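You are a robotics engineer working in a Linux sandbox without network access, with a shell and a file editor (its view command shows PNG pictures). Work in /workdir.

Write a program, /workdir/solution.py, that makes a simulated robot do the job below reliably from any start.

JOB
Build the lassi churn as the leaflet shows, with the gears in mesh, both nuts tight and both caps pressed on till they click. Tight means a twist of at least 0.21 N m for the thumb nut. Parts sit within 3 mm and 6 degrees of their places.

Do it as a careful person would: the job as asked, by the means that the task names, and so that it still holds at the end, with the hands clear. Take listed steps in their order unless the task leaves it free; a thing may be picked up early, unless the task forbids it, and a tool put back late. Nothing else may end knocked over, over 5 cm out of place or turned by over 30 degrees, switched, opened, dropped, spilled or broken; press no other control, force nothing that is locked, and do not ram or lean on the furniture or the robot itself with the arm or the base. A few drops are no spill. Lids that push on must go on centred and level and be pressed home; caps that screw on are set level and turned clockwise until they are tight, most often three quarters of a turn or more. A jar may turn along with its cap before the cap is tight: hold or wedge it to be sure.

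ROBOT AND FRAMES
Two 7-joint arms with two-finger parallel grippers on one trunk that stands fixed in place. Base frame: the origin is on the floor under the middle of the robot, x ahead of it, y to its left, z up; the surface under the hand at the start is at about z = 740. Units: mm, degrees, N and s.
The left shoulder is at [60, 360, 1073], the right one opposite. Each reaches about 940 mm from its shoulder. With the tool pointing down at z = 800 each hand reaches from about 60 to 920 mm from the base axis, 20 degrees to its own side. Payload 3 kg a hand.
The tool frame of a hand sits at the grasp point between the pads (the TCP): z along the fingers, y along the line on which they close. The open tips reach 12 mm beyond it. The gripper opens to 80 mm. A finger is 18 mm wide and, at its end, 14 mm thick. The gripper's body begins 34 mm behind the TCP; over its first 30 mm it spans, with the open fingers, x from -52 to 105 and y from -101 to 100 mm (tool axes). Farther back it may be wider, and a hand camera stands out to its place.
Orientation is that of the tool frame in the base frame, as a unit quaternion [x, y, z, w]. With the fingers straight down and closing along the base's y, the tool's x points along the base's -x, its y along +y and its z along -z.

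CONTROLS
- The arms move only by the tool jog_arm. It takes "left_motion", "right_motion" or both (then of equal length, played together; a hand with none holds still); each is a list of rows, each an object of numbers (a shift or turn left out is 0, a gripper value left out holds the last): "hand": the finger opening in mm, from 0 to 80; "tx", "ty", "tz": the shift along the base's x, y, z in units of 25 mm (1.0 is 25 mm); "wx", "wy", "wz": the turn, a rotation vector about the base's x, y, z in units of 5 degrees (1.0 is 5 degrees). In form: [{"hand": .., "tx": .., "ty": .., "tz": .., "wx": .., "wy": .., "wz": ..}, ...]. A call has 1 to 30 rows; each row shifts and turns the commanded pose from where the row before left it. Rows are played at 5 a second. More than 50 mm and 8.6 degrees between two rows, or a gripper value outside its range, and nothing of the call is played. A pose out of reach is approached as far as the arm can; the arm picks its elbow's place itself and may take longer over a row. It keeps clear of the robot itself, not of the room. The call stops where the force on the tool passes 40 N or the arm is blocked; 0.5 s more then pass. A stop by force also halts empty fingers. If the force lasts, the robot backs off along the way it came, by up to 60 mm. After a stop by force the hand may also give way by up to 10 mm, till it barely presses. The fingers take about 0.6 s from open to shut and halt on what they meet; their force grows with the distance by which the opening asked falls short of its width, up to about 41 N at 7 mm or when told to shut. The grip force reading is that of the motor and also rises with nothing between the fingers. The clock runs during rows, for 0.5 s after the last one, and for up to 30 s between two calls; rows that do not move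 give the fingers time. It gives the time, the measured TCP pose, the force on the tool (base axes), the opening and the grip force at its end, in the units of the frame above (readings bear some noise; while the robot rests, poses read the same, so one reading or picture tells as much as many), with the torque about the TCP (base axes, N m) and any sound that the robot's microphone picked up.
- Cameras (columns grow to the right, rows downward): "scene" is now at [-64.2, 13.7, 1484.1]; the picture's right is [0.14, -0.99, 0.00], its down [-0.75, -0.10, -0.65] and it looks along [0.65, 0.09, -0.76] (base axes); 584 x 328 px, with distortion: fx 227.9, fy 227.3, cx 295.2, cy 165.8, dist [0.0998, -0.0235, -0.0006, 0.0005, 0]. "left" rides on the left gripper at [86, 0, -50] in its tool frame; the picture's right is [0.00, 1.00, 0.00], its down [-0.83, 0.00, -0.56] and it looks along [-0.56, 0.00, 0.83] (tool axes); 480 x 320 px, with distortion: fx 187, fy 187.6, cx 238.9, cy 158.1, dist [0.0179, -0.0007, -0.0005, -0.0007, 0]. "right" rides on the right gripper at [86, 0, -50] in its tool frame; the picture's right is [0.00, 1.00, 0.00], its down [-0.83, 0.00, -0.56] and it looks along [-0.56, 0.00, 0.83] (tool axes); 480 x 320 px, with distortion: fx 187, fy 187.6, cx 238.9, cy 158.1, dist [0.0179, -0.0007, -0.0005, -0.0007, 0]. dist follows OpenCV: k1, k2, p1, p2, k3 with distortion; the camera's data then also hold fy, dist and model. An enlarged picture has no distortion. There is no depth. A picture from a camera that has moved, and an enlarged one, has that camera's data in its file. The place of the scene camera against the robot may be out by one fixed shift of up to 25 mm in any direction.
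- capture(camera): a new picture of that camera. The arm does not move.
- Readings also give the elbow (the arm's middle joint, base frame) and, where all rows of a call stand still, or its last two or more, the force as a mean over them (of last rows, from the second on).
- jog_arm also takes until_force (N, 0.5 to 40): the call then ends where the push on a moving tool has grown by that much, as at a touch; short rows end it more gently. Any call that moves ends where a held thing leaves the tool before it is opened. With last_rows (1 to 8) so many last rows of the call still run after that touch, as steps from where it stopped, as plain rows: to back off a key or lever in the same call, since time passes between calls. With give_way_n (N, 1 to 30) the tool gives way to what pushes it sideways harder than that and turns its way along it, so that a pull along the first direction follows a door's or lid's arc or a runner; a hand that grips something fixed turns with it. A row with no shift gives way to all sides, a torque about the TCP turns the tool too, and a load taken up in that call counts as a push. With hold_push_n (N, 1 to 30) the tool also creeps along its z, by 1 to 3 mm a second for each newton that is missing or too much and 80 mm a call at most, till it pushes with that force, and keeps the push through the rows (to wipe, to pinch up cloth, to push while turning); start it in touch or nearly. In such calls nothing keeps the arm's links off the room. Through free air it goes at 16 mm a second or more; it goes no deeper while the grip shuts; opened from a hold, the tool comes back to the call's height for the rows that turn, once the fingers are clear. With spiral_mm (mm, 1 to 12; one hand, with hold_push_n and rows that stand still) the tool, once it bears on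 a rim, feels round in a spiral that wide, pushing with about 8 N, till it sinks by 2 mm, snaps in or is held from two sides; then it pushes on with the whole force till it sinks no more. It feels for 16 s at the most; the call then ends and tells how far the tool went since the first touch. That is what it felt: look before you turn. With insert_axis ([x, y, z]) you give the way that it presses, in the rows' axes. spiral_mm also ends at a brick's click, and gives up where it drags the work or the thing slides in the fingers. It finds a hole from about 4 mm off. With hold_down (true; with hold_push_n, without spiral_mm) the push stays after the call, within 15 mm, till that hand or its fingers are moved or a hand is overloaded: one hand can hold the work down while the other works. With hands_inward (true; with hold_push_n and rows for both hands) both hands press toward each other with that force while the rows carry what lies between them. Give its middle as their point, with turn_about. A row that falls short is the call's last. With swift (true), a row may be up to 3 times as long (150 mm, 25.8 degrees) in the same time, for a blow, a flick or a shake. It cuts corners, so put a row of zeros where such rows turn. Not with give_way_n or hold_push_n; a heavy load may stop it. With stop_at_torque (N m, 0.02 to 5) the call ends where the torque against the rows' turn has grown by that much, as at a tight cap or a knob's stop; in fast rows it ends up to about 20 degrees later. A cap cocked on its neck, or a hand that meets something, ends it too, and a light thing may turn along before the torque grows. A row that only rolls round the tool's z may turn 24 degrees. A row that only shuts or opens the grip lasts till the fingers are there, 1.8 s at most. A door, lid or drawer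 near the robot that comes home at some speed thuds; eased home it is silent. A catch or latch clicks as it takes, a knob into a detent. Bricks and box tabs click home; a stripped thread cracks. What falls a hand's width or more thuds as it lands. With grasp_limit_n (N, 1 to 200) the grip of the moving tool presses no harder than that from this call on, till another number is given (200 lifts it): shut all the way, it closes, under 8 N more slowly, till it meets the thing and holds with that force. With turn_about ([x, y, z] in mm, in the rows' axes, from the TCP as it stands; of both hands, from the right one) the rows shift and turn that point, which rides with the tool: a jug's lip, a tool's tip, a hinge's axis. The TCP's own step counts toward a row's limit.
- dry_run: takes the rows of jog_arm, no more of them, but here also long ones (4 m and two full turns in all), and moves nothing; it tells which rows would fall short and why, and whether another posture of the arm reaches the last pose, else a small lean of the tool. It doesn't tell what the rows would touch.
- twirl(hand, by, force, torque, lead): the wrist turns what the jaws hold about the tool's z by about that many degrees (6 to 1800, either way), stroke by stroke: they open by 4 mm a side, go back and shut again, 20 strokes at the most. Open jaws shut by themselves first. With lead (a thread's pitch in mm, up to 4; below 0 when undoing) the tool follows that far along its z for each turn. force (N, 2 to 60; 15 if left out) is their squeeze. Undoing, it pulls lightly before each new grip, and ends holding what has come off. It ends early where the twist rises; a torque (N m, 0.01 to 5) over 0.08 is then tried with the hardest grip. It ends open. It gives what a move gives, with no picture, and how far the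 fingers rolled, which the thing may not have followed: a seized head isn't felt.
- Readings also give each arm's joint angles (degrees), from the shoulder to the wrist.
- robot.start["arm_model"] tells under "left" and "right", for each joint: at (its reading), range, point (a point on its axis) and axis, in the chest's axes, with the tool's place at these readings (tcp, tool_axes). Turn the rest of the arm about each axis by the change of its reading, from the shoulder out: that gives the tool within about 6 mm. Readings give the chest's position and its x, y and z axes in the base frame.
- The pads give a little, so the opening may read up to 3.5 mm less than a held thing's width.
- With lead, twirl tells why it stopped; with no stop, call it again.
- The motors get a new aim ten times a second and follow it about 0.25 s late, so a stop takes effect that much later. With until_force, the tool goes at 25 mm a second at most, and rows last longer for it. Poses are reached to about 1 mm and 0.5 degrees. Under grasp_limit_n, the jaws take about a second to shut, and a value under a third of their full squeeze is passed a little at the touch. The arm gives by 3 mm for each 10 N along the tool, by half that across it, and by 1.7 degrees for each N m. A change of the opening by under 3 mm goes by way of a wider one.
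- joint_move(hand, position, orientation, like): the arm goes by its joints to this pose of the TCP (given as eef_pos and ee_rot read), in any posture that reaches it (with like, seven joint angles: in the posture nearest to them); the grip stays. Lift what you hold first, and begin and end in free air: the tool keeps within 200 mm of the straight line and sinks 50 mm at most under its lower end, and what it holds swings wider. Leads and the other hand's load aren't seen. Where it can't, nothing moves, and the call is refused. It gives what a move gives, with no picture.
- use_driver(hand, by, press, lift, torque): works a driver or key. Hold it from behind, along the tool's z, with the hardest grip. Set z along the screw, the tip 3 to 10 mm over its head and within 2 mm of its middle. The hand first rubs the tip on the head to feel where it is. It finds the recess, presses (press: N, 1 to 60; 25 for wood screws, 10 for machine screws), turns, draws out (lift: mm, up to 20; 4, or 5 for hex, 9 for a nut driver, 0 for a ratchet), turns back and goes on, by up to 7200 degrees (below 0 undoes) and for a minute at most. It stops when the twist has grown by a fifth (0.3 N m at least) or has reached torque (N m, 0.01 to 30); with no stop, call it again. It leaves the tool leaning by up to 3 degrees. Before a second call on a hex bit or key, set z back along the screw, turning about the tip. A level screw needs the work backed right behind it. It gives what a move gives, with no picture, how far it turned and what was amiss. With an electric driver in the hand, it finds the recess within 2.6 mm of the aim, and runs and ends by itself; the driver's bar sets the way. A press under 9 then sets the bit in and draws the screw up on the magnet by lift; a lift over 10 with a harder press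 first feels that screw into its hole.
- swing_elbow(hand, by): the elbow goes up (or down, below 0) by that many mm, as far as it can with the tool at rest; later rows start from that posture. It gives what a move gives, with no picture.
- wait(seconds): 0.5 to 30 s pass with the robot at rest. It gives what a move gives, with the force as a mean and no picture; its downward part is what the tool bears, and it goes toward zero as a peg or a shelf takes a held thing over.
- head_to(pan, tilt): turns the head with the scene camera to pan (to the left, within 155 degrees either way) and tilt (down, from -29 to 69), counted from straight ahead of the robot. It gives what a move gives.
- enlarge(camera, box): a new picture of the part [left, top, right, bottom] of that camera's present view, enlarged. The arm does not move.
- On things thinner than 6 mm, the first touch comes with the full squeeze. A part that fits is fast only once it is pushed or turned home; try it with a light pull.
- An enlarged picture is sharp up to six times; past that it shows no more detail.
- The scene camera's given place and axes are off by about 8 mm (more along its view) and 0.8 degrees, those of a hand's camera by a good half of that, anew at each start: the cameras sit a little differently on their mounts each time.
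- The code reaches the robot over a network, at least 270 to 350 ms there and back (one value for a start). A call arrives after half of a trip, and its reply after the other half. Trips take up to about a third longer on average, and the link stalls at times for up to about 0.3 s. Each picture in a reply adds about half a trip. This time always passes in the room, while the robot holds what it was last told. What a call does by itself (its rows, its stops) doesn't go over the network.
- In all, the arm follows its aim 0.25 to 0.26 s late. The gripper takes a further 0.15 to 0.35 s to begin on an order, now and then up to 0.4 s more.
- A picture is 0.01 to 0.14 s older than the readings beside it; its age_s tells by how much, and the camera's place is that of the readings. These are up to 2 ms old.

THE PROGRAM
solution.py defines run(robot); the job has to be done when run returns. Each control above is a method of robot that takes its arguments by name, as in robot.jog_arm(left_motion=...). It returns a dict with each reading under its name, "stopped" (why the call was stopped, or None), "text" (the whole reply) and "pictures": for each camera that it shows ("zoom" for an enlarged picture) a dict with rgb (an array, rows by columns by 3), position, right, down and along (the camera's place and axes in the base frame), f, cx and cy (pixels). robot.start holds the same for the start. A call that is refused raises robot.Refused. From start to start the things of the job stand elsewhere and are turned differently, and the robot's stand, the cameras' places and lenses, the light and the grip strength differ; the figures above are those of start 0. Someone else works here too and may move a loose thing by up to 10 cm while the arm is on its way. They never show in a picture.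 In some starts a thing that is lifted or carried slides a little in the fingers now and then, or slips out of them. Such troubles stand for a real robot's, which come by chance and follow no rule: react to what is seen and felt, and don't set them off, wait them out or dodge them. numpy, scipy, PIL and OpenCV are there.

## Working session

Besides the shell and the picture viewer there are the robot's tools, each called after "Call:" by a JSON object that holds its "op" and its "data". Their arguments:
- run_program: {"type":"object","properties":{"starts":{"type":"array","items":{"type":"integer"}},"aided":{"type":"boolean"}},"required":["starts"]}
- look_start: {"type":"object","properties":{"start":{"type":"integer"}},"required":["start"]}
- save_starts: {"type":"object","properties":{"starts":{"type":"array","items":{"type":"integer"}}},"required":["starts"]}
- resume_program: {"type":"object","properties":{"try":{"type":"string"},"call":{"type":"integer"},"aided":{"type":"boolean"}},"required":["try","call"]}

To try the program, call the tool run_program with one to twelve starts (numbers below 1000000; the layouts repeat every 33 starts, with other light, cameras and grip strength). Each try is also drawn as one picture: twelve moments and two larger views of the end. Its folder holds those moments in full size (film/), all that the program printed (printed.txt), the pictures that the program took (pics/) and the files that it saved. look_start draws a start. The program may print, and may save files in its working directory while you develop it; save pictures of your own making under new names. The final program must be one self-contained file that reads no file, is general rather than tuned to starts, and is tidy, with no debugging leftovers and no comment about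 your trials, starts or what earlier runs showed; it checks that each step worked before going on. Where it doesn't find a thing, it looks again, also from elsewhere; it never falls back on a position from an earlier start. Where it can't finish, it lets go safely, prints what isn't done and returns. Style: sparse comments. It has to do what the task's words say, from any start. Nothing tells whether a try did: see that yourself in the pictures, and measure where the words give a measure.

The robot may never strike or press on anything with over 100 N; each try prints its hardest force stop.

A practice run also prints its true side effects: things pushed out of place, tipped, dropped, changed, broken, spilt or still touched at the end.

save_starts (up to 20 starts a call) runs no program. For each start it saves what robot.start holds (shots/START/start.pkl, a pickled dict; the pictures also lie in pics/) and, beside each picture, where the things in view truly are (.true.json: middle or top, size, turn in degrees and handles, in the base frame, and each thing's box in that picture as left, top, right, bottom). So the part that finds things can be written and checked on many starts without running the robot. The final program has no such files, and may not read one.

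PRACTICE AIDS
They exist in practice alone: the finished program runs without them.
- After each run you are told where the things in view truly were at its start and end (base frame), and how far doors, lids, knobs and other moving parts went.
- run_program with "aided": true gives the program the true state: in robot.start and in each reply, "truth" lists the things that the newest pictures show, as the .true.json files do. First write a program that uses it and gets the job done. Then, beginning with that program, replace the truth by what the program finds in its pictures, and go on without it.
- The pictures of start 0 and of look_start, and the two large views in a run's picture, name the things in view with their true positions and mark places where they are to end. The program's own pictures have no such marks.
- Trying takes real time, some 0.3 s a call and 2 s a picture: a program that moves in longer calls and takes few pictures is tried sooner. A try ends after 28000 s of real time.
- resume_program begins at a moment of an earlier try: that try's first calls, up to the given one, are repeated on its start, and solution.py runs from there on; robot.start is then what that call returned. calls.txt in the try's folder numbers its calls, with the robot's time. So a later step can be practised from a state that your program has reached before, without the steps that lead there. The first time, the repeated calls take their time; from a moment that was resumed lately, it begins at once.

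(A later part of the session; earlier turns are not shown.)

```bash
cd /workdir && sed -n 1,400p src/f_bench.py
```

```text
# ---------------------------------------------------------------- seeing, fetching and carrying parts

# The leaflet's order, with each part's place along the base and the height of its underside.
PLAN = (("base", 0, 0), ("pot", 0, BOARD), ("shaft", 0, 26), ("wheel", 0, 48), ("spacer", 0, 66), ("wheel", 0, 78),
        ("lid", 0, 104), ("pillar", ROD_SPAN, BOARD), ("pillar", -ROD_SPAN, BOARD), ("bridge", 0, 134),
        ("nut", ROD_SPAN, 148), ("nut", -ROD_SPAN, 148), ("collar", AXLE_SPAN, 148), ("bush", 0, 137),
        ("pinion", 0, 156), ("crank", AXLE_SPAN, 156), ("blue cap", 0, 177), ("red cap", AXLE_SPAN, 177))
# The width between the fingers and the height of the tool.
GRIPS = {"pot": (2.5, 76), "shaft": (8, 140), "wheel": (22, 22.5), "spacer": (20, 14), "lid": (30, 23),
         "pillar": (28, 109), "nut": (28, 15.5), "bush": (23, 24.5), "collar": (24, 14.2), "pinion": (22, 23.5),
         "blue cap": (18, 15), "red cap": (18, 15)}
# The width, the offset from the axis and the heights at which a part that has fallen over is taken.
WAISTS = {"pot": (2.5, 49, 80, 84), "shaft": (8.6, 0, 50, 85, 112, 138), "wheel": (67.6, 0, 4.5), "spacer": (20, 0, 6),
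          "lid": (30, 0, 16), "pillar": (28, 0, 56, 100), "bridge": (10, AXLE_SPAN, 30), "nut": (28, 0, 9.5),
          "collar": (24, 0, 4), "bush": (23, 0, 15), "pinion": (34.5, 0, 4.7), "crank": (17.8, HANDLE_SPAN, 39),
          "blue cap": (18, 0, 6), "red cap": (18, 0, 6)}
KEYED = {"wheel": range(0, 60, 5), "pinion": range(0, 180, 4), "crank": range(0, 360, 5),
         "bridge": (0, -3, 3, 180, 177, 183)}
UNSTEADY = ("pot", "shaft", "pillar", "bridge", "bush", "crank")
REVERSIBLE = ("spacer", "pillar", "collar")
SURE, LEAN_COST, DRAW = 0.5, 0.6, 55.0
# Room that is left to a handle or an axle whose side cannot be told from afar.
LEEWAY = {"crank": np.c_[np.r_[circle(32, 24), circle(18, 12)], np.full(36, 54)],
          "bridge": AXLE.cloud - (AXLE_SPAN, 0, 0)}
# Room that is left to the furniture past the table's left edge.
BESIDE_TABLE = np.r_[grid(range(200, 900, 9), (42,), range(0, 110, 9)),
                     grid(range(200, 900, 9), range(42, 150, 12), (110,))]

# Holds of one family differ only by a turn that leaves the part looking the same.
Hold = namedtuple("Hold", "tool opening held width penalty family")
Touch = namedtuple("Touch", "manner tool opening penalty")


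class Part:
    def __init__(self, kind, offset, level):
        self.kind, self.offset, self.level = kind, offset, level
        self.shape, self.look = SHAPES[kind], LOOKS[kind]
        self.height = self.shape.cloud[:, 2].max()
        self.middle = {"crank": 4.8, "bridge": 7}.get(kind, self.height / 2) * UP
        self.span = max(2 * self.look.spread, self.height)
        self.leans = -68, 30 if kind == "shaft" else 52
        self.pose = self.home = None
        self.staged, self.fitted, self.raked = False, False, []

    def at(self, x=0.0, y=0.0, z=0.0):
        return carry(self.pose, (x, y, z))

    def fallen(self, T=None):
        return tilt_of(self.pose if T is None else T) > (15 if self.kind == "shaft" else 45)

    def cloud(self):
        return carry(self.pose, self.shape.cloud)

    def footing(self, T):
        """The point under the part's middle at the height of its lowest corner."""
        return np.r_[carry(T, self.middle)[:2], carry(T, self.shape.cloud)[:, 2].min(initial=T[2, 3])]

    def covers(self, places, margin):
        local = (places - self.at()[:2]) @ turn((0, 0, yaw_of(self.pose)))[:2, :2]
        if self.kind in BOARDS:
            return (abs(local) - margin <= BOARDS[self.kind]).all(-1)
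        return length(local) <= self.look.spread + margin

    def overlean(self, tool):
        """How far the tool leans past its limit, which is lower where that turns the camera away from the table."""
        return max(lean_of(tool) - abs(self.leans[int(tool[2, 0] < 0)]), 0)

    def flipped(self, T):
        return T @ pose(2 * self.middle, (180, 0, 0))

    def variants(self, T, angle, count, chance):
        """Poses near this one, some of them also spun about the part's length or turned end for end."""
        axis = np.eye(3)[0 if self.kind == "bridge" else 2]
        for k in range(count):
            spun = pose(axis * chance.normal(0, self.span ** 2 / 2500), axis * chance.uniform(0, 360))
            change = spun if k % 2 else pose(rotation=180 * np.eye(3)[chance.integers(3)] * (k % 8 == 0))
            yield T @ pose(self.middle, chance.normal(0, angle, 3)) @ change @ pose(-self.middle)

    def guess(self, views, spot, cover):
        """The pose near the spot, whichever way up, that wins a search from coarse to fine."""
        chance = np.random.default_rng(0)
        level = [turn((0, 0, yaw)) @ turn((tilt, 0, 0)) for tilt in (0, 90, 180)
                 for yaw in np.arange(0, 360, 700 / self.span if tilt == 90 or self.kind == "bridge" else 100)]
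        poses = [pose(rotation=R) for R in [*level, *Rotation.random(300, chance).as_matrix()]]
        poses = [shifted(T, spot - self.footing(T)) for T in poses]
        thin = Shape(chance.permutation(self.shape.edges)[:500], self.shape.solids)
        sweep, step, angle = 30 + self.span / 9, min(2 + self.look.spread / 12, 6), min(12, 1000 / self.span)
        offsets = grid(*[np.arange(-sweep, sweep + 1, step)] * 2, range(-24 * (spot[2] > TABLE + 9), 25, 8))
        for stage, keep in enumerate((16, 12, 8, 5, 3, 1)):
            shape, ranked = BLANK_GEAR if self.kind == "crank" and stage < 1 else thin, []
            for T in poses:
                score, total = scan(views, [cover if stage else Shape()] * len(views), shape, T, offsets, step)
                score[self.footing(T)[2] + offsets[:, 2] < TABLE - 2 - step] = 0
                ranked.append((score.max() / total ** 0.6, shifted(T, offsets[score.argmax()])))
            best = [T for _, T in sorted(ranked, key=lambda entry: -entry[0])[:keep]]
            poses = [*best, *(other for T in best for other in self.variants(T, angle, 130 // keep, chance))]
            step, angle = max(0.7 * step, 1), 0.65 * angle
            offsets = step * grid(*[range(-2, 3)] * 3)
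        return best[0]

    def make_out(self, views, spot, cover):
        """The pose near the spot that the views bear out best, and its support."""
        def refined(T):
            T, support = locate(views, self.shape, T, [9, 9, 9, 6, 6, 999], (2, 2, 7 + self.height / 6),
                                spins(KEYED.get(self.kind, (0,))), T @ pose(self.middle), cover)
            # A cap has the same outline either way up, so a fit that also finds its hole is favoured.
            support += 0.24 * ("cap" in self.kind and tilt_of(T) > 160 and support > SURE)
            return T, support - max(TABLE - self.footing(T)[2] - self.span / 50, 0) / 20

        T = self.guess(views, spot, cover)
        if sum(view.shows(carry(T, self.middle), cover) for view in views) < 2:
            note('made out', self.kind, self.footing(T), 0, [])  #D
            return T, 0
        T, _ = refined(T)
        T, support = max(refined(T), refined(self.flipped(T)), key=lambda fit: fit[1])
        note('made out', self.kind, self.footing(T), round(tilt_of(T)), round(float(support), 2))  #D
        if self.kind in REVERSIBLE and tilt_of(T) > 90:
            T = self.flipped(T)
        if tilt_of(T) < 4:
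            T = upright(T[:3, 3], yaw_of(T))
        gap = self.footing(T)[2] - TABLE
        return shifted(T, -gap * (gap < 2.5) * UP), support

    def grips(self, yaw):
        """Where fingers at this yaw can take the part: spot, width, height and a penalty."""
        if self.kind == "bridge":
            return [((AXLE_SPAN, 0, 0), 10, 33, 25)] + [((-46, 0, 0), 36, 16.5, 0)] * (yaw % 180 == 0)
        if self.kind == "crank":
            return [((HANDLE_SPAN, 0, 0), 17.8, 42, 20)] + [((0, 0, 0), 22, 24, 0)] * (abs(wrap(yaw, 180)) < 25)
        if self.kind == "pot":
            return [(49 * heading(yaw + side), *GRIPS["pot"], 0) for side in (-90, 90)]
        return [((0, 0, 0), *GRIPS[self.kind], 0)]

    @cached_property
    def holds(self):
        """Ways to take the part; at a pinch by the very tips, or off the middle so that one finger draws it in."""
        holds, points = [], self.shape.cloud
        for yaw, lean in grid(range(0, 360, 10), range(-48, 49, 6)).tolist():
            rise = tip_depth(lean) - tip_depth(0)
            for index, (spot, width, height, penalty) in enumerate(self.grips(yaw)):
                for short in (0, 6) if abs(lean) >= 30 else (0,):
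                    tool = tool_at(spot + (height + rise) * UP - short * np.sign(lean) * heading(yaw), yaw, lean)
                    if clearance(tool, width + 8, points[points[:, 2] > height]) < 2:
                        continue
                    for side in (0,) if self.kind in UNSTEADY else (0, -1, 1):
                        holds.append(Hold(tool @ pose((0, side * (34 - width / 2), 0)), 80 if side else width + 22,
                                          inverse(tool), width, penalty + 2 * short + 22 * abs(side),
                                          (index, lean, short, yaw * (self.kind in KEYED))))
        return holds

    def low_holds(self, lying, floor):
        """Ways to take the part when it has fallen over; those that let the hand right it most cost least."""
        holds, lowest = [], self.footing(lying)[2]
        across, offset, *heights = WAISTS[self.kind]
        for T in [lying] + [self.flipped(lying)] * (self.kind in REVERSIBLE):
            ways = [(bearing(T[:3, 2]) + yaw, across) for yaw in (0, 180)]
            if tilt_of(T) > 168:
                ways = [(yaw_of(T) + yaw, across) for yaw in range(90, 450, 60 if self.kind == "wheel" else 18)]
            elif tilt_of(T) < 108 and self.height < 30:
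                ways += [(yaw + 90, self.height) for yaw, _ in ways]
            for (yaw, width), height, lean in product(ways, heights, range(-48, 28, 3)):
                waist = carry(T, height * UP) + offset * (heading(yaw + 90) if self.kind == "pot" else T[:3, 0])
                tool, corner = tool_at(waist, yaw, lean), np.array([8 * np.sign(lean), 0, 5])
                share = max(1 + (waist[2] - max(floor(waist), lowest) - 1) / (tool[2, :3] @ corner), 0)
                tool = tool @ pose(-7 * UP - share * corner)
                held = inverse(tool) @ T
                if clearance(inverse(held), width + 10, self.shape.cloud) > 2:
                    stance = self.righted(held)
                    penalty = (1.5 * tilt_of(stance) + lean_of(stance @ inverse(held)) ** 2 / 100
                               + abs(height - self.height / 2) / 8)
                    holds.append(Hold(inverse(lying) @ tool, min(width + 22, 80), held, width, penalty, len(holds)))
        least = min((hold.penalty for hold in holds), default=0)
        return [hold._replace(penalty=np.interp(hold.penalty - least, (0, 45, 200), (0, 45, 90))) for hold in holds]

    def touches(self):
        """Ways to lay hold of the part however it lies: a pinch at any turn, or a fingertip pressed on its top."""
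        own = self.cloud()
        low, high = own[:, 2].min(), own[:, 2].max()
        top, crest = own[own[:, 2] > high - 1.5], own[own[:, 2] > high - 20].mean(0)
        for yaw, lean in grid(range(0, 360, 10), range(-49, 50, 7)):
            tool = tool_at((*crest[:2], max(high - 8, low + tip_depth(lean) + 3)), yaw, lean)
            local = carry(inverse(tool), own)
            width = 2 * abs(local[(abs(local[:, 0]) < 12) & (local[:, 2] < 14), 1]).max(initial=0)
            for short, side in product((0, 15) if abs(lean) > 20 else (0,), (-1, 0, 1) if 0 < width < 55 else ()):
                pinch = shifted(tool, -short * tool[:3, 2] * (1, 1, 0)) @ pose((0, side * (34 - width / 2), 0))
                yield Touch("pinch", pinch, 80 if side else width + 20, width / 2 + short + 10 * abs(side))
            for share, side in ((0, 0), *product((0, 0.6), (-1, 1))):
                tip = carry(tool, (8 * np.sign(lean), 51 * side, 12))
                spot = (1 - share) * top.mean(0) + share * top[np.argmax(top @ (carry(tool, -PALM * UP) - tip))]
                yield Touch("press", shifted(tool, spot - tip), 80 * abs(side), 70 * self.fallen() + 40 * share)

    def hooks(self, pull):
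        """Ways to set the shut fingers behind the part."""
        own = self.cloud()
        floors = [z for z in (own[:, 2].min(), TABLE + BOARD + 0.6) if z < own[:, 2].max() - 4]
        for floor, share, flip, lean in grid(floors, np.arange(0.1, 1, 0.2), (0, 180), range(-36, 37, 12)):
            spot = np.r_[self.at(z=share * self.height)[:2], floor + tip_depth(lean) + 1.5]
            tool = tool_at(spot, bearing(pull) + flip, lean)
            while clearance(tool, 0, own) < 3:
                tool = shifted(tool, -2 * pull)
            yield Touch("hook", tool, 0, 30 * abs(share - 0.5) + abs(floor - floors[0]))

    def righted(self, held):
        """The pose over the origin, as near upright as can be, in which a hand that holds it so can leave the part."""
        needed = np.degrees(np.arctan2(-held[0, 2], -held[2, 2]))
        leans = np.linspace(np.clip(needed, *self.leans), 0, 35)
        if self.height > 100:
            level = needed - np.copysign(90, needed)
            leans = (needed, level) if self.kind == "pillar" and needed == leans[0] else (level,)
        for lean in leans:
            tool = tool_at((0, 0, 0), 0, lean)
            footing = np.minimum(self.footing(tool @ held), (np.inf, np.inf, -tip_depth(lean) - 0.5))
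            if hand_bottom(tool) > footing[2] + 5.1:
                break
        return upright((0, 0, 0), -yaw_of(tool @ held)) @ shifted(tool @ held, -footing)


class Bench:
    """The two arms and what is known of the things on the table."""

    def __init__(self, robot):
        self.robot = robot
        self.arms = [Arm(robot, "left"), Arm(robot, "right")]
        self.parts = [Part(*entry) for entry in PLAN]
        self.base, self.shaft = self.part("base"), self.part("shaft")
        self.leaflets, self.brink, self.holder, self.done = [], None, None, 1
        self.first_views, self.first_clouds = [], []

    def part(self, kind):
        return next(part for part in self.parts if part.kind == kind)

    def others(self, *parts):
        return [part for part in self.parts if part.pose is not None and part not in parts]

    def loose(self):
        return [part for kind in LOOKS for part in self.parts if part.kind == kind and not part.fitted]

    def cloud(self, near, *without):
        clouds = [part.cloud() for part in self.others(*without)]
        clouds += [carry(part.pose, LEEWAY[part.kind]) for part in self.others(*without)
                   if part.kind in LEEWAY and not part.fitted]
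        up, across = grid(np.arange(0.0, 300, 6), np.linspace(-1, 1, 70) * (LEAFLET / 2 + 4)).T
        clouds += [np.c_[x - 6 + 0.5 * up, y + across, TABLE + 0.87 * up] for x, y in self.leaflets]
        clouds += [carry(self.holder, HOLDER.cloud), BESIDE_TABLE + (0, self.brink, TABLE)]
        cloud = np.concatenate(clouds)
        return cloud[length(cloud[:, :2] - near[:2]) < 190 + 2 * (cloud[:, 2] - TABLE)]

    def cover(self, near, *without):
        close = [part for part in self.others(*without) if length((part.at() - near)[:2]) < 130 + part.look.spread]
        return sum((part.shape.blank().placed(part.pose) for part in close), Shape())

    # ---- calibration and survey

    def calibrate_on_pads(self):
        """Finds each hand camera's true place from the picture of its own finger pads."""
        for lean in (-40, -15, 10):
            move_both(self.arms, [tool_at((380, 200 * arm.sign, 1020), 0, lean) for arm in self.arms], 80)
            for arm in self.arms:
                views = [arm.picture((left, 195, left + 120, 295)) for left in (90, 270)]
                for view in views:
                    view.tool, view.camera, view.fingers = np.eye(4), MOUNT, Shape()
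                T, support = locate(views, open_pads(), np.eye(4), [8, 8, 8, 0.3, 0.3, 0.3], (17, 15, 17), step=1.5)
                if support > SURE:
                    arm.mount, arm.pad_views = inverse(T) @ MOUNT, views
            if all(arm.pad_views for arm in self.arms):
                return
        raise Trouble("a hand camera does not show its fingers")

    def calibrate_on_base(self, arm):
        """Refines the camera's axes from views of the base taken at several turns of the hand."""
        if self.base.pose is None:
            self.first_views = self.survey()
            self.chart_parts()
        views = []
        for twist in (-70, 10, 90):
            yaw = bearing(self.base.at() - arm.shoulder) - twist * arm.sign
            self.travel(arm, arm.within_reach(tool_at(self.base.at(z=235) - 15 * heading(yaw), yaw)))
            views.append(arm.look(self.base.at(z=18), 72))
        mount, place, support = fit_mount(arm.mount, arm.pad_views, views, self.base.at())
        note('cal', arm.side, (inverse(arm.mount) @ mount)[:3, 3], turn_of(inverse(arm.mount) @ mount), turn_of(inverse(MOUNT) @ mount), round(support, 2), place)  #D
        if support < 0.75:
            self.base.pose = None
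            raise Trouble("the base is not where it was seen")
        arm.mount = mount
        for view in views + self.first_views[self.arms.index(arm)::2]:
            view.camera = view.tool @ mount
        guess = upright((*place[:2], TABLE), yaw_of(self.base.pose))
        self.base.pose, _ = locate(views, self.base.shape, guess, [1, 1, 0, 0, 0, 3], turns=spins(range(-3, 4)))

    def survey(self, shift=0):
        """Views of the whole table, taken with both hands."""
        for arm in self.arms:
            self.rise(arm)
            self.ease(arm)
        if not all(0 < arm.sign * arm.aim[1, 3] - 150 for arm in self.arms):
            self.park()
        views = []
        for x, y in np.subtract([(370, 440), (550, 440), (730, 440), (730, 190), (550, 190), (370, 190)], shift):
            move_both(self.arms, [tool_at((x, y - across, 1080), 0) for across in (0, 510)], 80)
            views += [arm.picture((90, 0, 390, 200)) for arm in self.arms]
        move_both(self.arms, [arm.rest for arm in self.arms])
        return views

    def chart_parts(self):
        """Places the loose parts from the views of the first survey."""
        chart = Chart(self.first_views)
        self.leaflets, self.brink = chart.leaflets(), chart.brink()
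        for part in self.loose():
            part.pose = None
        for part in self.loose():
            allowed = self.vacant(chart.places, 8) & (chart.places[..., 1] > self.brink - WORKPLACE)
            part.pose = part.home = chart.find(part.kind, allowed)
            note('survey', part.kind, part.at(), round(yaw_of(part.pose)), quiet=True)  #D
        self.holder, self.first_clouds = self.shaft.pose, [part.cloud() for part in self.others(self.base)]

    def search(self):
        """Finds every part that has been moved or has fallen."""
        for shift in (0, 45):
            chart = Chart(self.survey(shift))
            for part in self.loose():
                if part.pose is not None:
                    near = length(chart.places - part.footing(part.pose)[:2]) < 12
                    if chart.hints(part.kind)[near].max(initial=0) < 0.15:
                        note('gone', part.kind, part.at())  #D
                        part.pose = None
            lost = [part for part in self.loose()
                    if part.pose is None and not self.track_down(part, self.likely_spots(part, chart.views))]
            if not lost:
                return
        raise Loss(f"the {lost[0].kind} is not to be found")

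    def likely_spots(self, part, views):
        """Spots that are more like the part than they were at first, favouring its way to the churn."""
        known, part.staged = [other.cloud() for other in self.others(self.base)], False
        now, before = Chart(views, known), Chart(self.first_views, known + self.first_clouds)
        places, start, end = now.places, part.home[:2, 3], self.base.at()[:2]
        if part is self.shaft:
            self.holder = now.find("shaft", length(places - self.holder[:2, 3]) < 115)
            yield np.r_[self.holder[:2, 3], TABLE]
        merit = np.maximum(now.hints(part.kind) - before.hints(part.kind), 0.7 * now.likeness(part.look))
        merit -= np.maximum(length(places - start) + length(places - end) - length(end - start) - 200, 0) / 2000
        merit[~self.vacant(places, 0, *self.parts) | (places[..., 1] < self.brink - WORKPLACE - 60)] = -1
        for value, place in now.peaks(merit, 3, 22 + part.span / 5):
            if value > 0.1:
                note('candidate', part.kind, place, round(float(value), 2))  #D
                yield np.r_[place, self.floor(place)]
        yield from self.ledge_spots(part, views)

    def ledge_spots(self, part, views):
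        """The likeliest spots in and on the churn."""
        if part is self.shaft:
            yield self.base.at(z=BOARD + 6)
        for ledge, level in ((self.part("pot"), TABLE + 112), (self.part("bridge"), TABLE + 148)):
            if ledge.fitted:
                chart = Chart(views, [other.cloud() for other in self.others() if other.at()[2] > level - 1], level)
                merit = np.where(ledge.covers(chart.places, 4), chart.hints(part.kind), -1)
                note('ledge', ledge.kind, [(round(float(v), 2), p) for v, p in chart.peaks(merit, 2, 40)])  #D
                yield from (np.r_[place, level] for value, place in chart.peaks(merit, 2, 40) if value > 0.2)

    def track_down(self, part, spots):
        """Looks at the spots until one leaves no doubt; true if the part is at one of them."""
        best = None, SURE
        for spot in spots:
            best = max(best, self.identify(part, spot), key=lambda fit: fit[1])
            if best[1] > SURE + 0.1:
                break
        part.pose = best[0]
        return part.pose is not None

    def identify(self, part, spot):
        """Looks at a spot from three sides; gives the likeliest pose of the part there, and its support."""
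        arm = min(self.arms, key=lambda arm: abs(length((spot - arm.shoulder)[:2]) - 560) + 80 * arm.resting()
                  + 30 * arm.crossing(spot, 55))
        extent = spot + np.r_[np.c_[circle(part.span / 2, 8), np.full(8, 5)], [part.height * UP]]
        views, part.pose, cover = [], None, self.cover(spot, part)
        for twist in (-55, 0, 55):
            yaw = bearing(spot - arm.shoulder) + twist
            tools = [arm.within_reach(self.aloft(arm, tool_at(spot + way * heading(yaw), yaw))) for way in (-60, 0, 50)]
            self.travel(arm, min(tools, key=lambda T: cover.hides(carry(T, MOUNT[:3, 3]), extent).sum() // 3), 80)
            views.append(arm.look(extent, 30 - part.span / 10))
            if part is self.shaft and length((spot - self.holder[:3, 3])[:2]) < 15:
                part.pose = self.holder
                if self.sight(arm, part, 12):
                    return part.pose, 1
                part.pose = None
        T, support = part.make_out(views, spot, cover)
        return T, support * all(length(part.footing(T) - other.at()) > 6 for other in self.others(part))

    def vacant(self, places, margin, *without):
        free = places[..., 1] < self.brink - margin
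        for x, y in self.leaflets:
            free &= (places[..., 0] < x - 5 - margin) | (abs(places[..., 1] - y) > LEAFLET / 2 + margin)
        for part in self.others(*without):
            free &= ~part.covers(places, margin)
        return free

    # ---- moving about
```

```bash
cd /workdir && sed -n 400,760p src/f_bench.py
```

```text
    def aloft(self, arm, tool):
        """The tool's pose at the height where the hand and its load pass over everything."""
        skyline = max([TABLE + 165] + [part.at(z=part.height)[2] for part in self.others(arm.load)])
        lowest = min(tool[2, 3] - 15, hand_bottom(tool))
        if arm.load:
            lowest = min(lowest, carry(tool @ arm.held, arm.load.shape.cloud)[:, 2].min())
        return shifted(tool, (skyline + 24 - lowest) * UP)

    def above(self, arm, tool):
        return arm.within_reach(max(tool, self.aloft(arm, tool), key=lambda T: T[2, 3]))

    def rise(self, arm):
        goal = self.above(arm, arm.aim)
        if goal[2, 3] > arm.aim[2, 3] + 2:
            arm.move(goal, speed=60)

    def ease(self, arm, slack=30):
        """Brings a wandering elbow back, high over everything and if need be with the upper arm upright."""
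        high = shifted(self.above(arm, shifted(arm.aim, -45 * UP)), 45 * UP)
        for goal in (arm.within_reach(high), tool_at(arm.shoulder + [540, 0, 10], 0)):
            if arm.winding() > slack:
                arm.move(self.above(arm, arm.aim), self.above(arm, goal))
                arm.unwind()

    def park(self, *keep):
        for arm in self.arms:
            if arm not in keep and not arm.resting():
                self.cross(arm, arm.rest)

    def travel(self, arm, goal, opening=None):
        self.park(arm)
        self.cross(arm, goal, opening)

    def cross(self, arm, goal, opening=None):
        """Goes up, across and down to the goal."""
        for slack in (70 if arm.load else 30, 0):
            self.ease(arm, slack)
            if arm.move(self.above(arm, arm.aim), self.above(arm, goal), goal, opening=opening):
                note('   at', arm.side, arm.split(goal), 'joints', arm.joints, quiet=True)  #D
                return
            if "force" in arm.stop:
                break
        arm.missed.append(goal)
        raise Trouble(f"the {arm.side} hand did not get to its place")

    # ---- picking

    def floor(self, places):
        return TABLE + BOARD * self.base.covers(places[..., :2], 0)

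    def effort(self, arm, tool, opening, cloud, lift=35):
        strain, tips = arm.strain(tool), carry(tool, [(0, side * (opening / 2 + 7), 12) for side in (-1, 1)])
        if (not np.isfinite(strain) or arm.stretch(shifted(tool, lift * UP)) > REACH or hand_bottom(tool) < TABLE + 5
                or (tips[:, 2] < self.floor(tips) - 0.5).any()):
            return np.inf
        room = min(clearance(tool, opening, cloud), arm.forearm_clearance(tool, cloud), hand_bottom(tool) - TABLE + 5)
        return strain + LEAN_COST * lean_of(tool) + max(20 - room, 0) ** 2 / 8 + 100 * (room < 2)

    def seat_chooser(self, part, seats):
        """A function that gives the least effort over the seats for a hand with the part, and that seat."""
        place, floor = part.footing(seats[0]), 13 if part.kind == "bush" else 3
        cloud, cover = self.cloud(place, part), self.cover(place, part, self.shaft)
        cloud = cloud[(length((cloud - place)[:, :2]) > 12) & (cloud[:, 2] > place[2] + floor)]

        def choose(arm, held, width, then=None):
            tools = [seat @ inverse(held) for seat in seats]
            efforts = np.array([self.effort(arm, tool, width + 12, cloud) + part.overlean(tool) ** 2 for tool in tools])
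            if then:
                efforts += [self.effort(arm, seat @ then.tool, then.opening, cloud) / 2 for seat in seats]
            if "cap" in part.kind:
                efforts += 8 * cover.hides(place + 15 * UP, np.array([carry(tool, MOUNT[:3, 3]) for tool in tools]))
            return efforts.min(), seats[efforts.argmin()]

        return choose

    def best_grasp(self, part, seats, *without):
        """The best arm and hold, and whether the part should be set down and taken anew on its way; or None."""
        cloud, cover = self.cloud(part.at(z=part.height / 2), part, *without), self.cover(part.at(), part)
        choose, onward = self.seat_chooser(part, seats), {}
        if part.fallen():
            holds, regrasp = part.low_holds(part.pose, self.floor), 150 if part is self.shaft else -1
        else:
            holds, regrasp = part.holds, np.inf if part.staged or part.kind in ("shaft", "bridge") else 28
        detours = {arm: 3 * arm.resting() + max(-arm.sign * part.at()[1], 0) / 25 for arm in self.arms}
        best = 190 + 180 * part.fallen(), None
        for hold in sorted(holds, key=lambda hold: hold.penalty + LEAN_COST * lean_of(hold.tool)):
            if hold.penalty + LEAN_COST * lean_of(hold.tool) > best[0]:
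                break
            tool = part.pose @ hold.tool
            for arm in self.arms:
                effort = self.effort(arm, tool, hold.opening, cloud) + hold.penalty + detours[arm]
                if effort > min(best[0], 140 + hold.penalty * part.fallen()):
                    continue
                effort += 30 * cover.hides(carry(tool, MOUNT[:3, 3]) + 35 * UP, part.at(z=part.height / 2)[None])[0]
                key = arm, hold.family
                if key not in onward:
                    askew = lean_of(hold.tool) > (1 if part.kind == "nut" else 20)
                    onward[key] = choose(arm, hold.held, hold.width)[0] + 30 * askew
                option = effort + min(onward[key], regrasp), (arm, hold, onward[key] > regrasp)
                best = min(best, option, key=lambda option: option[0])
        if best[1]: note('grasp', part.kind, best[1][0].side, best[1][0].split(part.pose @ best[1][1].tool), best[1][1].width, best[1][1].opening, best[1][1].family, 'STAGE' * int(best[1][2]), round(best[0], 1))  #D
        return best[1]

    def choose_grasp(self, part, seats):
        """The best grasp; if there is none, a neighbour in the way is put aside or the part is drawn into the open."""
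        grasp = self.best_grasp(part, seats)
        if grasp:
            return grasp
        near = [other for other in self.others(part, self.shaft) if not other.fitted and other.covers(part.at()[:2], 130)]
        for other in sorted(near, key=lambda other: length(other.at() - part.at()) - other.height):
            if self.best_grasp(part, seats, other) and self.best_grasp(other, [other.pose]):
                note('aside', other.kind)  #D
                self.set_down(self.fetch(other, [other.pose]))
                break
        else:
            self.rake(part)
        raise Trouble(f"no hand could get at the {part.kind}")

    def pulls(self, part, cloud):
        """The directions in which a part is best drawn away from tall things and toward the arms, with penalties."""
        own, tall, options = part.cloud(), cloud[cloud[:, 2] > TABLE + 30], []
        for pull in map(heading, range(0, 360, 20)):
            end = part.footing(part.pose) + DRAW * pull
            room = length((tall - end)[:, :2]).min(initial=120)
            distance = min(length((end - arm.shoulder)[:2]) for arm in self.arms)
            free = self.vacant(np.r_[own + DRAW / 2 * pull, own + DRAW * pull][:, :2], 0, part).mean()
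            options.append(((max(distance, 760) - room) / 2 - 60 * free, pull))
        options.sort(key=lambda option: option[0])
        return [(cost - options[0][0], pull) for cost, pull in options[:7]]

    def strokes(self, part):
        """Ways to draw a part into the open: cost, arm, touch and direction."""
        if part.cloud()[:, 2].max() > part.footing(part.pose)[2] + 100:
            return
        cloud = self.cloud(part.footing(part.pose), part)

        def cost(arm, touch, drawn=0):
            effort = self.effort(arm, shifted(touch.tool, drawn), touch.opening, cloud, 0)
            return effort + touch.penalty + 40 * part.raked.count(touch.manner)

        starts = sorted(product(self.arms, part.touches()), key=lambda way: cost(*way))[:40]
        for penalty, pull in self.pulls(part, cloud):
            for way in [*starts, *product(self.arms, part.hooks(pull))]:
                yield penalty + max(cost(*way), cost(*way, 30 * pull)), *way, pull

    def rake(self, part):
        """Draws a part that no hand can take into the open, and looks where it ends."""
        _, arm, touch, pull = min([(250, None, None, None), *self.strokes(part)], key=lambda stroke: stroke[0])
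        note('rake', part.kind, _, arm and (arm.side, touch.manner, touch.opening, arm.split(touch.tool)), pull)  #D
        spot, part.pose = part.footing(part.pose), None
        if arm:
            part.raked.append(touch.manner)
            self.travel(arm, arm.within_reach(shifted(touch.tool, 45 * UP)), touch.opening)
            if arm.move(touch.tool, speed=25, until_force=6) or arm.pose[2, 3] < touch.tool[2, 3] + 3:
                if touch.manner == "pinch":
                    arm.grip(0)
                feel = {"hold_push_n": 3, "insert_axis": [0, 0, -1]} if touch.manner == "press" else {"until_force": 6}
                note('touch', (arm.pose - touch.tool)[:3, 3], arm.force, arm.opening, arm.stop)  #D
                arm.move(shifted(arm.aim, DRAW * pull), speed=15, **feel)
                note('drawn', (arm.pose - touch.tool)[:3, 3], arm.force, arm.opening, arm.stop)  #D
                arm.aim = arm.pose
                arm.grip(touch.opening)
            self.track_down(part, [spot + (arm.aim - touch.tool)[:3, 3] * (share, share, 0) for share in (0.8, 0.1)])
        for arm in self.arms:
            arm.missed.clear()

    def sight(self, arm, part, sweep, turns=(0,)):
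        """Measures a part that rests on the table; true if it is where it was thought to be."""
        in_holder = part is self.shaft and not part.fallen()
        shape, guess = (FLANGE + HOLDER, self.holder) if in_holder else (part.shape, part.pose)
        view = arm.look(carry(guess, shape.cloud), sweep + 4)
        spread = [20, 20, 0.3, 0, 0, 3 if part.fallen() else 999 * (part.kind in KEYED)]
        T, support = locate([view], shape, guess, spread, (sweep, sweep, 0), spins((0,) if part.fallen() else turns),
                            cover=self.cover(part.at(), part))
        unmoved = length((T - guess)[:3, 3]) < 1.5
        if support < SURE - 0.08 * (part is self.shaft or unmoved) - 0.06 * part.fallen():
            return False
        part.pose = at_height(axle_forward(view, T) if part.kind == "bridge" and not part.fallen() else T, guess[2, 3])
        if in_holder:
            self.holder = part.pose
            return self.sight_shaft(arm) is not None
        return True

    def sight_mark(self, arm, mark, guess):
        """The place of a pin's top or a hollow's mouth, or None."""
        owner = self.part(mark.owner)
        if owner is self.shaft:
            return self.sight_shaft(arm)
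        view = arm.look(guess + mark.shape.cloud, 12)
        T, support = locate([view], mark.shape, pose(guess), [8, 8, 0.3, 0, 0, 0], (8, 8, 0),
                            cover=self.cover(guess, owner), step=0.5)
        return T[:3, 3] if support > SURE else None

    def sight_shaft(self, arm):
        """Measures the lean and turn of the shaft, which stands loosely on its foot; gives its top or None."""
        shaft, shape, pivot = self.shaft, MARKS["shaft"].shape, self.shaft.at(z=10)
        guess = pose(pivot + (shaft.height - 10) * UP)
        view = arm.look(carry(guess, shape.cloud), 14)
        turns = [turn_of(turn((*lean, 0)) @ turn((0, 0, yaw)))
                 for lean in [(0, 0), *circle(2.8, 6)] for yaw in range(0, 60, 10)]
        T, support = locate([view], shape, guess, [2, 2, 0.3, 4, 4, 999], (4, 4, 0), turns, pose(pivot),
                            self.cover(pivot, shaft), step=0.5)
        if support < SURE:
            return None
        shaft.pose = pose(pivot, swing(UP, unit(T[:3, 3] - pivot))) @ upright(-10 * UP, yaw_of(T))
        return T[:3, 3]

    def find(self, part, seats):
        """Goes over the part and makes sure of it, searching the table anew if it is not there."""
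        for _ in range(3):
            if part.pose is None:
                self.search()
            arm, hold, _ = self.choose_grasp(part, seats)
            tool = part.pose @ hold.tool
            aside = -50 * np.sign(arm.twist(tool))
            for view in (tool, pose(tool[:3, 3], turn((0, 0, aside)) @ tool[:3, :3])):
                self.travel(arm, arm.within_reach(shifted(self.aloft(arm, view), 15 * UP)), 80)
                if self.sight(arm, part, 12, KEYED.get(part.kind, (0,))):
                    return
            part.pose = None
        raise Loss(f"the {part.kind} is not to be found")

    def fetch(self, part, seats):
        """The arm that holds the part, once it is picked up in a way that suits one of the seats."""
        for _ in range(8):
            for arm in self.arms:
                if arm.load is part:
                    return arm
                if arm.load:
                    self.set_down(arm)
            self.find(part, seats)
            arm, hold, regrasp = self.choose_grasp(part, seats)
            self.pick(arm, part, hold)
            if regrasp:
                self.set_down(arm)
        raise Loss(f"the {part.kind} will not stand upright")

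    def pick(self, arm, part, hold):
        if arm.forearm_clearance(part.pose @ hold.tool, self.cloud(part.at(), part)) < 25:
            self.ease(arm, 12)
        self.travel(arm, shifted(part.pose @ hold.tool, 35 * UP), hold.opening)
        if not self.sight(arm, part, 4):
            raise Trouble(f"the {part.kind} is no longer where it was")
        tool = part.pose @ hold.tool
        arm.move(shifted(tool, 31 * UP), tool, speed=25, until_force=8)
        if arm.pose[2, 3] > tool[2, 3] + 3:
            arm.missed.append(tool)
            raise Trouble(f"the fingers met something on their way to the {part.kind}")
        arm.grip(0)
        note('gripped', part.kind, arm.opening, arm.force)  #D
        if not max(hold.width - 3.5, 1.4) < arm.opening < hold.width + 1.8:
            arm.grip(hold.opening)
            raise Trouble(f"the {part.kind} is not between the fingers")
        arm.load, arm.held, arm.width, part.home = part, hold.held, hold.width, tool @ hold.held
        self.inspect(arm)
        arm.move(shifted(arm.aim, 35 * UP), speed=50)

    def inspect(self, arm):
        """Measures how the held part sits in the fingers, searching wider if it has slid."""
        part, fits = arm.load, []
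        shape = part.shape + FLANGE.blank() if part is self.shaft else part.shape
        nods = (0, -3, 3, -6, 6, *range(10, 31, 5), *range(-30, -9, 5))
        yaws = range(-15, 16, 3) if part.kind in KEYED else (0,)
        wide = [turn_of(turn((0, nod, 0)) @ turn(yaw * arm.held[:3, 2]))
                for nod, yaw in product(nods, yaws) if abs(nod * yaw) <= 90]
        for sweep, turns, doubt in ((3, [(0, 0, 0)], 0), (10, wide, 0.1)):
            extent = [carry(arm.aim @ pose(rotation=rotation) @ arm.held, part.shape.cloud) for rotation in turns]
            view = arm.look(extent, sweep + 3)
            spread = np.r_[sweep, 0.5, sweep, np.max(turns, 0) + (sweep / 4, 3, 3)]
            T, support = locate([view], shape, view.tool @ arm.held, spread, (sweep, 0, sweep), turns, view.tool,
                                self.cover(part.at(), part))
            fits.append((support - doubt, support, inverse(view.tool) @ T))
            if support > SURE + 0.08:
                break
        _, support, held = max(fits, key=lambda fit: fit[0])
        change = held @ inverse(arm.held)  #D
        note('held', part.kind, change[:3, 3], turn_of(change), round(support, 2), arm.opening)  #D
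        if support < SURE - 0.05:
            raise Hitch(f"the {part.kind} does not show in the fingers as it should")
        arm.held, part.pose = held, arm.aim @ held

    def lower(self, arm, goal):
        """Lowers the held part along its axis to a pose, or until it touches; true if it got there."""
        start, end = (slid_to(goal, z) @ inverse(arm.held) for z in (arm.load.at()[2], goal[2, 3] - 2.5))
        speed = np.clip(7 + (start - end)[2, 3] / 7, 8, 25)
        arm.move(start, end, speed=speed, until_force=float(2.5 + speed / 4))
        note('lowered', arm.load.kind, round(goal[2, 3] - TABLE), (arm.pose - end)[:3, 3] - 2.5 * UP, arm.force, bool(arm.stop))  #D
        return arm.pose[2, 3] < end[2, 3] + 4.5

    def feed(self, arm, goal, trials):
        """Lowers the held part, shifting or turning the goal a little where it is held up; gives the goal that went."""
        for count, trial in enumerate([np.eye(4)] + trials):
            if self.lower(arm, goal @ trial):
                return goal @ trial
            arm.move(shifted(arm.aim, 4 * UP), speed=25)
            if count % 5 == 1:
                self.inspect(arm)
        raise Hitch(f"the {arm.load.kind} does not go into its place")

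    def release(self, arm):
        arm.load = None
        arm.grip(arm.width + 12)
        arm.move(arm.within_reach(shifted(arm.aim, 45 * UP)), speed=100)

    def free_spots(self, part):
        """Places for a part in the middle of the table, those with the most room around them first."""
        places = grid(range(440, 721, 20), self.brink - np.arange(120, 821, 20), (TABLE,))
        places = places[self.vacant(places[:, :2], part.look.spread + 25, part)
                        & (length(places - self.holder[:3, 3]) > part.span / 2 + 40)]
        cloud = np.concatenate([other.cloud()[::5] for other in self.others(part)])
        gaps = length(places[:, None, :2] - cloud[:, :2])
        room = np.minimum(gaps[:, cloud[:, 2] > TABLE + 45].min(1), 160) + np.minimum(gaps.min(1), 70)
        return places[np.argsort(0.1 * length(places - self.base.at()) - room)]

    def choose_spot(self, arm):
        """Where the held part can be left: on a free spot, or else where it was taken from."""
        part = arm.load
        stance, best = part.righted(arm.held), (120, part.home)
        places, then = [*self.free_spots(part)[:150:6], part.footing(part.home)], None
        if part is self.shaft and not part.fallen(part.home):
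            stance, places = np.eye(4), [self.holder[:3, 3]]
        elif part.height > 100 and tilt_of(stance) > 45:
            holds = part.low_holds(shifted(stance, places[0]), self.floor)
            then = min(holds, key=lambda hold: hold.penalty + 99 * part.overlean(hold.tool))
        for place in places:
            yaws = (0,) if part.kind == "bridge" else range(0, 360, 15)
            spots = [upright(place, yaw_of(part.home) + yaw) @ stance for yaw in yaws]
            spots = [T for T in spots if self.vacant(carry(T, part.shape.cloud)[:, :2], 6, part).all()]
            if spots:
                choose = self.seat_chooser(part, spots)
                best = min(best, choose(arm, arm.held, arm.width, then), key=lambda option: option[0])
            if best[0] < 8 + 1.5 * LEAN_COST * lean_of(stance @ inverse(arm.held)):
                break
        note('set down', part.kind, best[1][:3, 3], round(tilt_of(best[1])), arm.split(best[1] @ inverse(arm.held)), round(best[0], 1))  #D
        return best[1]

    def set_down(self, arm):
        """Leaves the held part on the table, and sees how it settles if it could not be stood upright."""
        part, spot = arm.load, self.choose_spot(arm)
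        self.travel(arm, arm.within_reach(shifted(spot, 35 * UP) @ inverse(arm.held)))
        if tilt_of(spot) < 4:
            with suppress(Hitch):
                self.inspect(arm)
        with suppress(Hitch):
            self.feed(arm, spot, shifts(2) if part is self.shaft and tilt_of(spot) < 4 else [])
        self.release(arm)
        part.pose, part.staged = spot, True
        if tilt_of(spot) < 4:
            part.pose = upright(part.footing(spot), yaw_of(spot))
        else:
            self.track_down(part, [part.footing(spot)])
```

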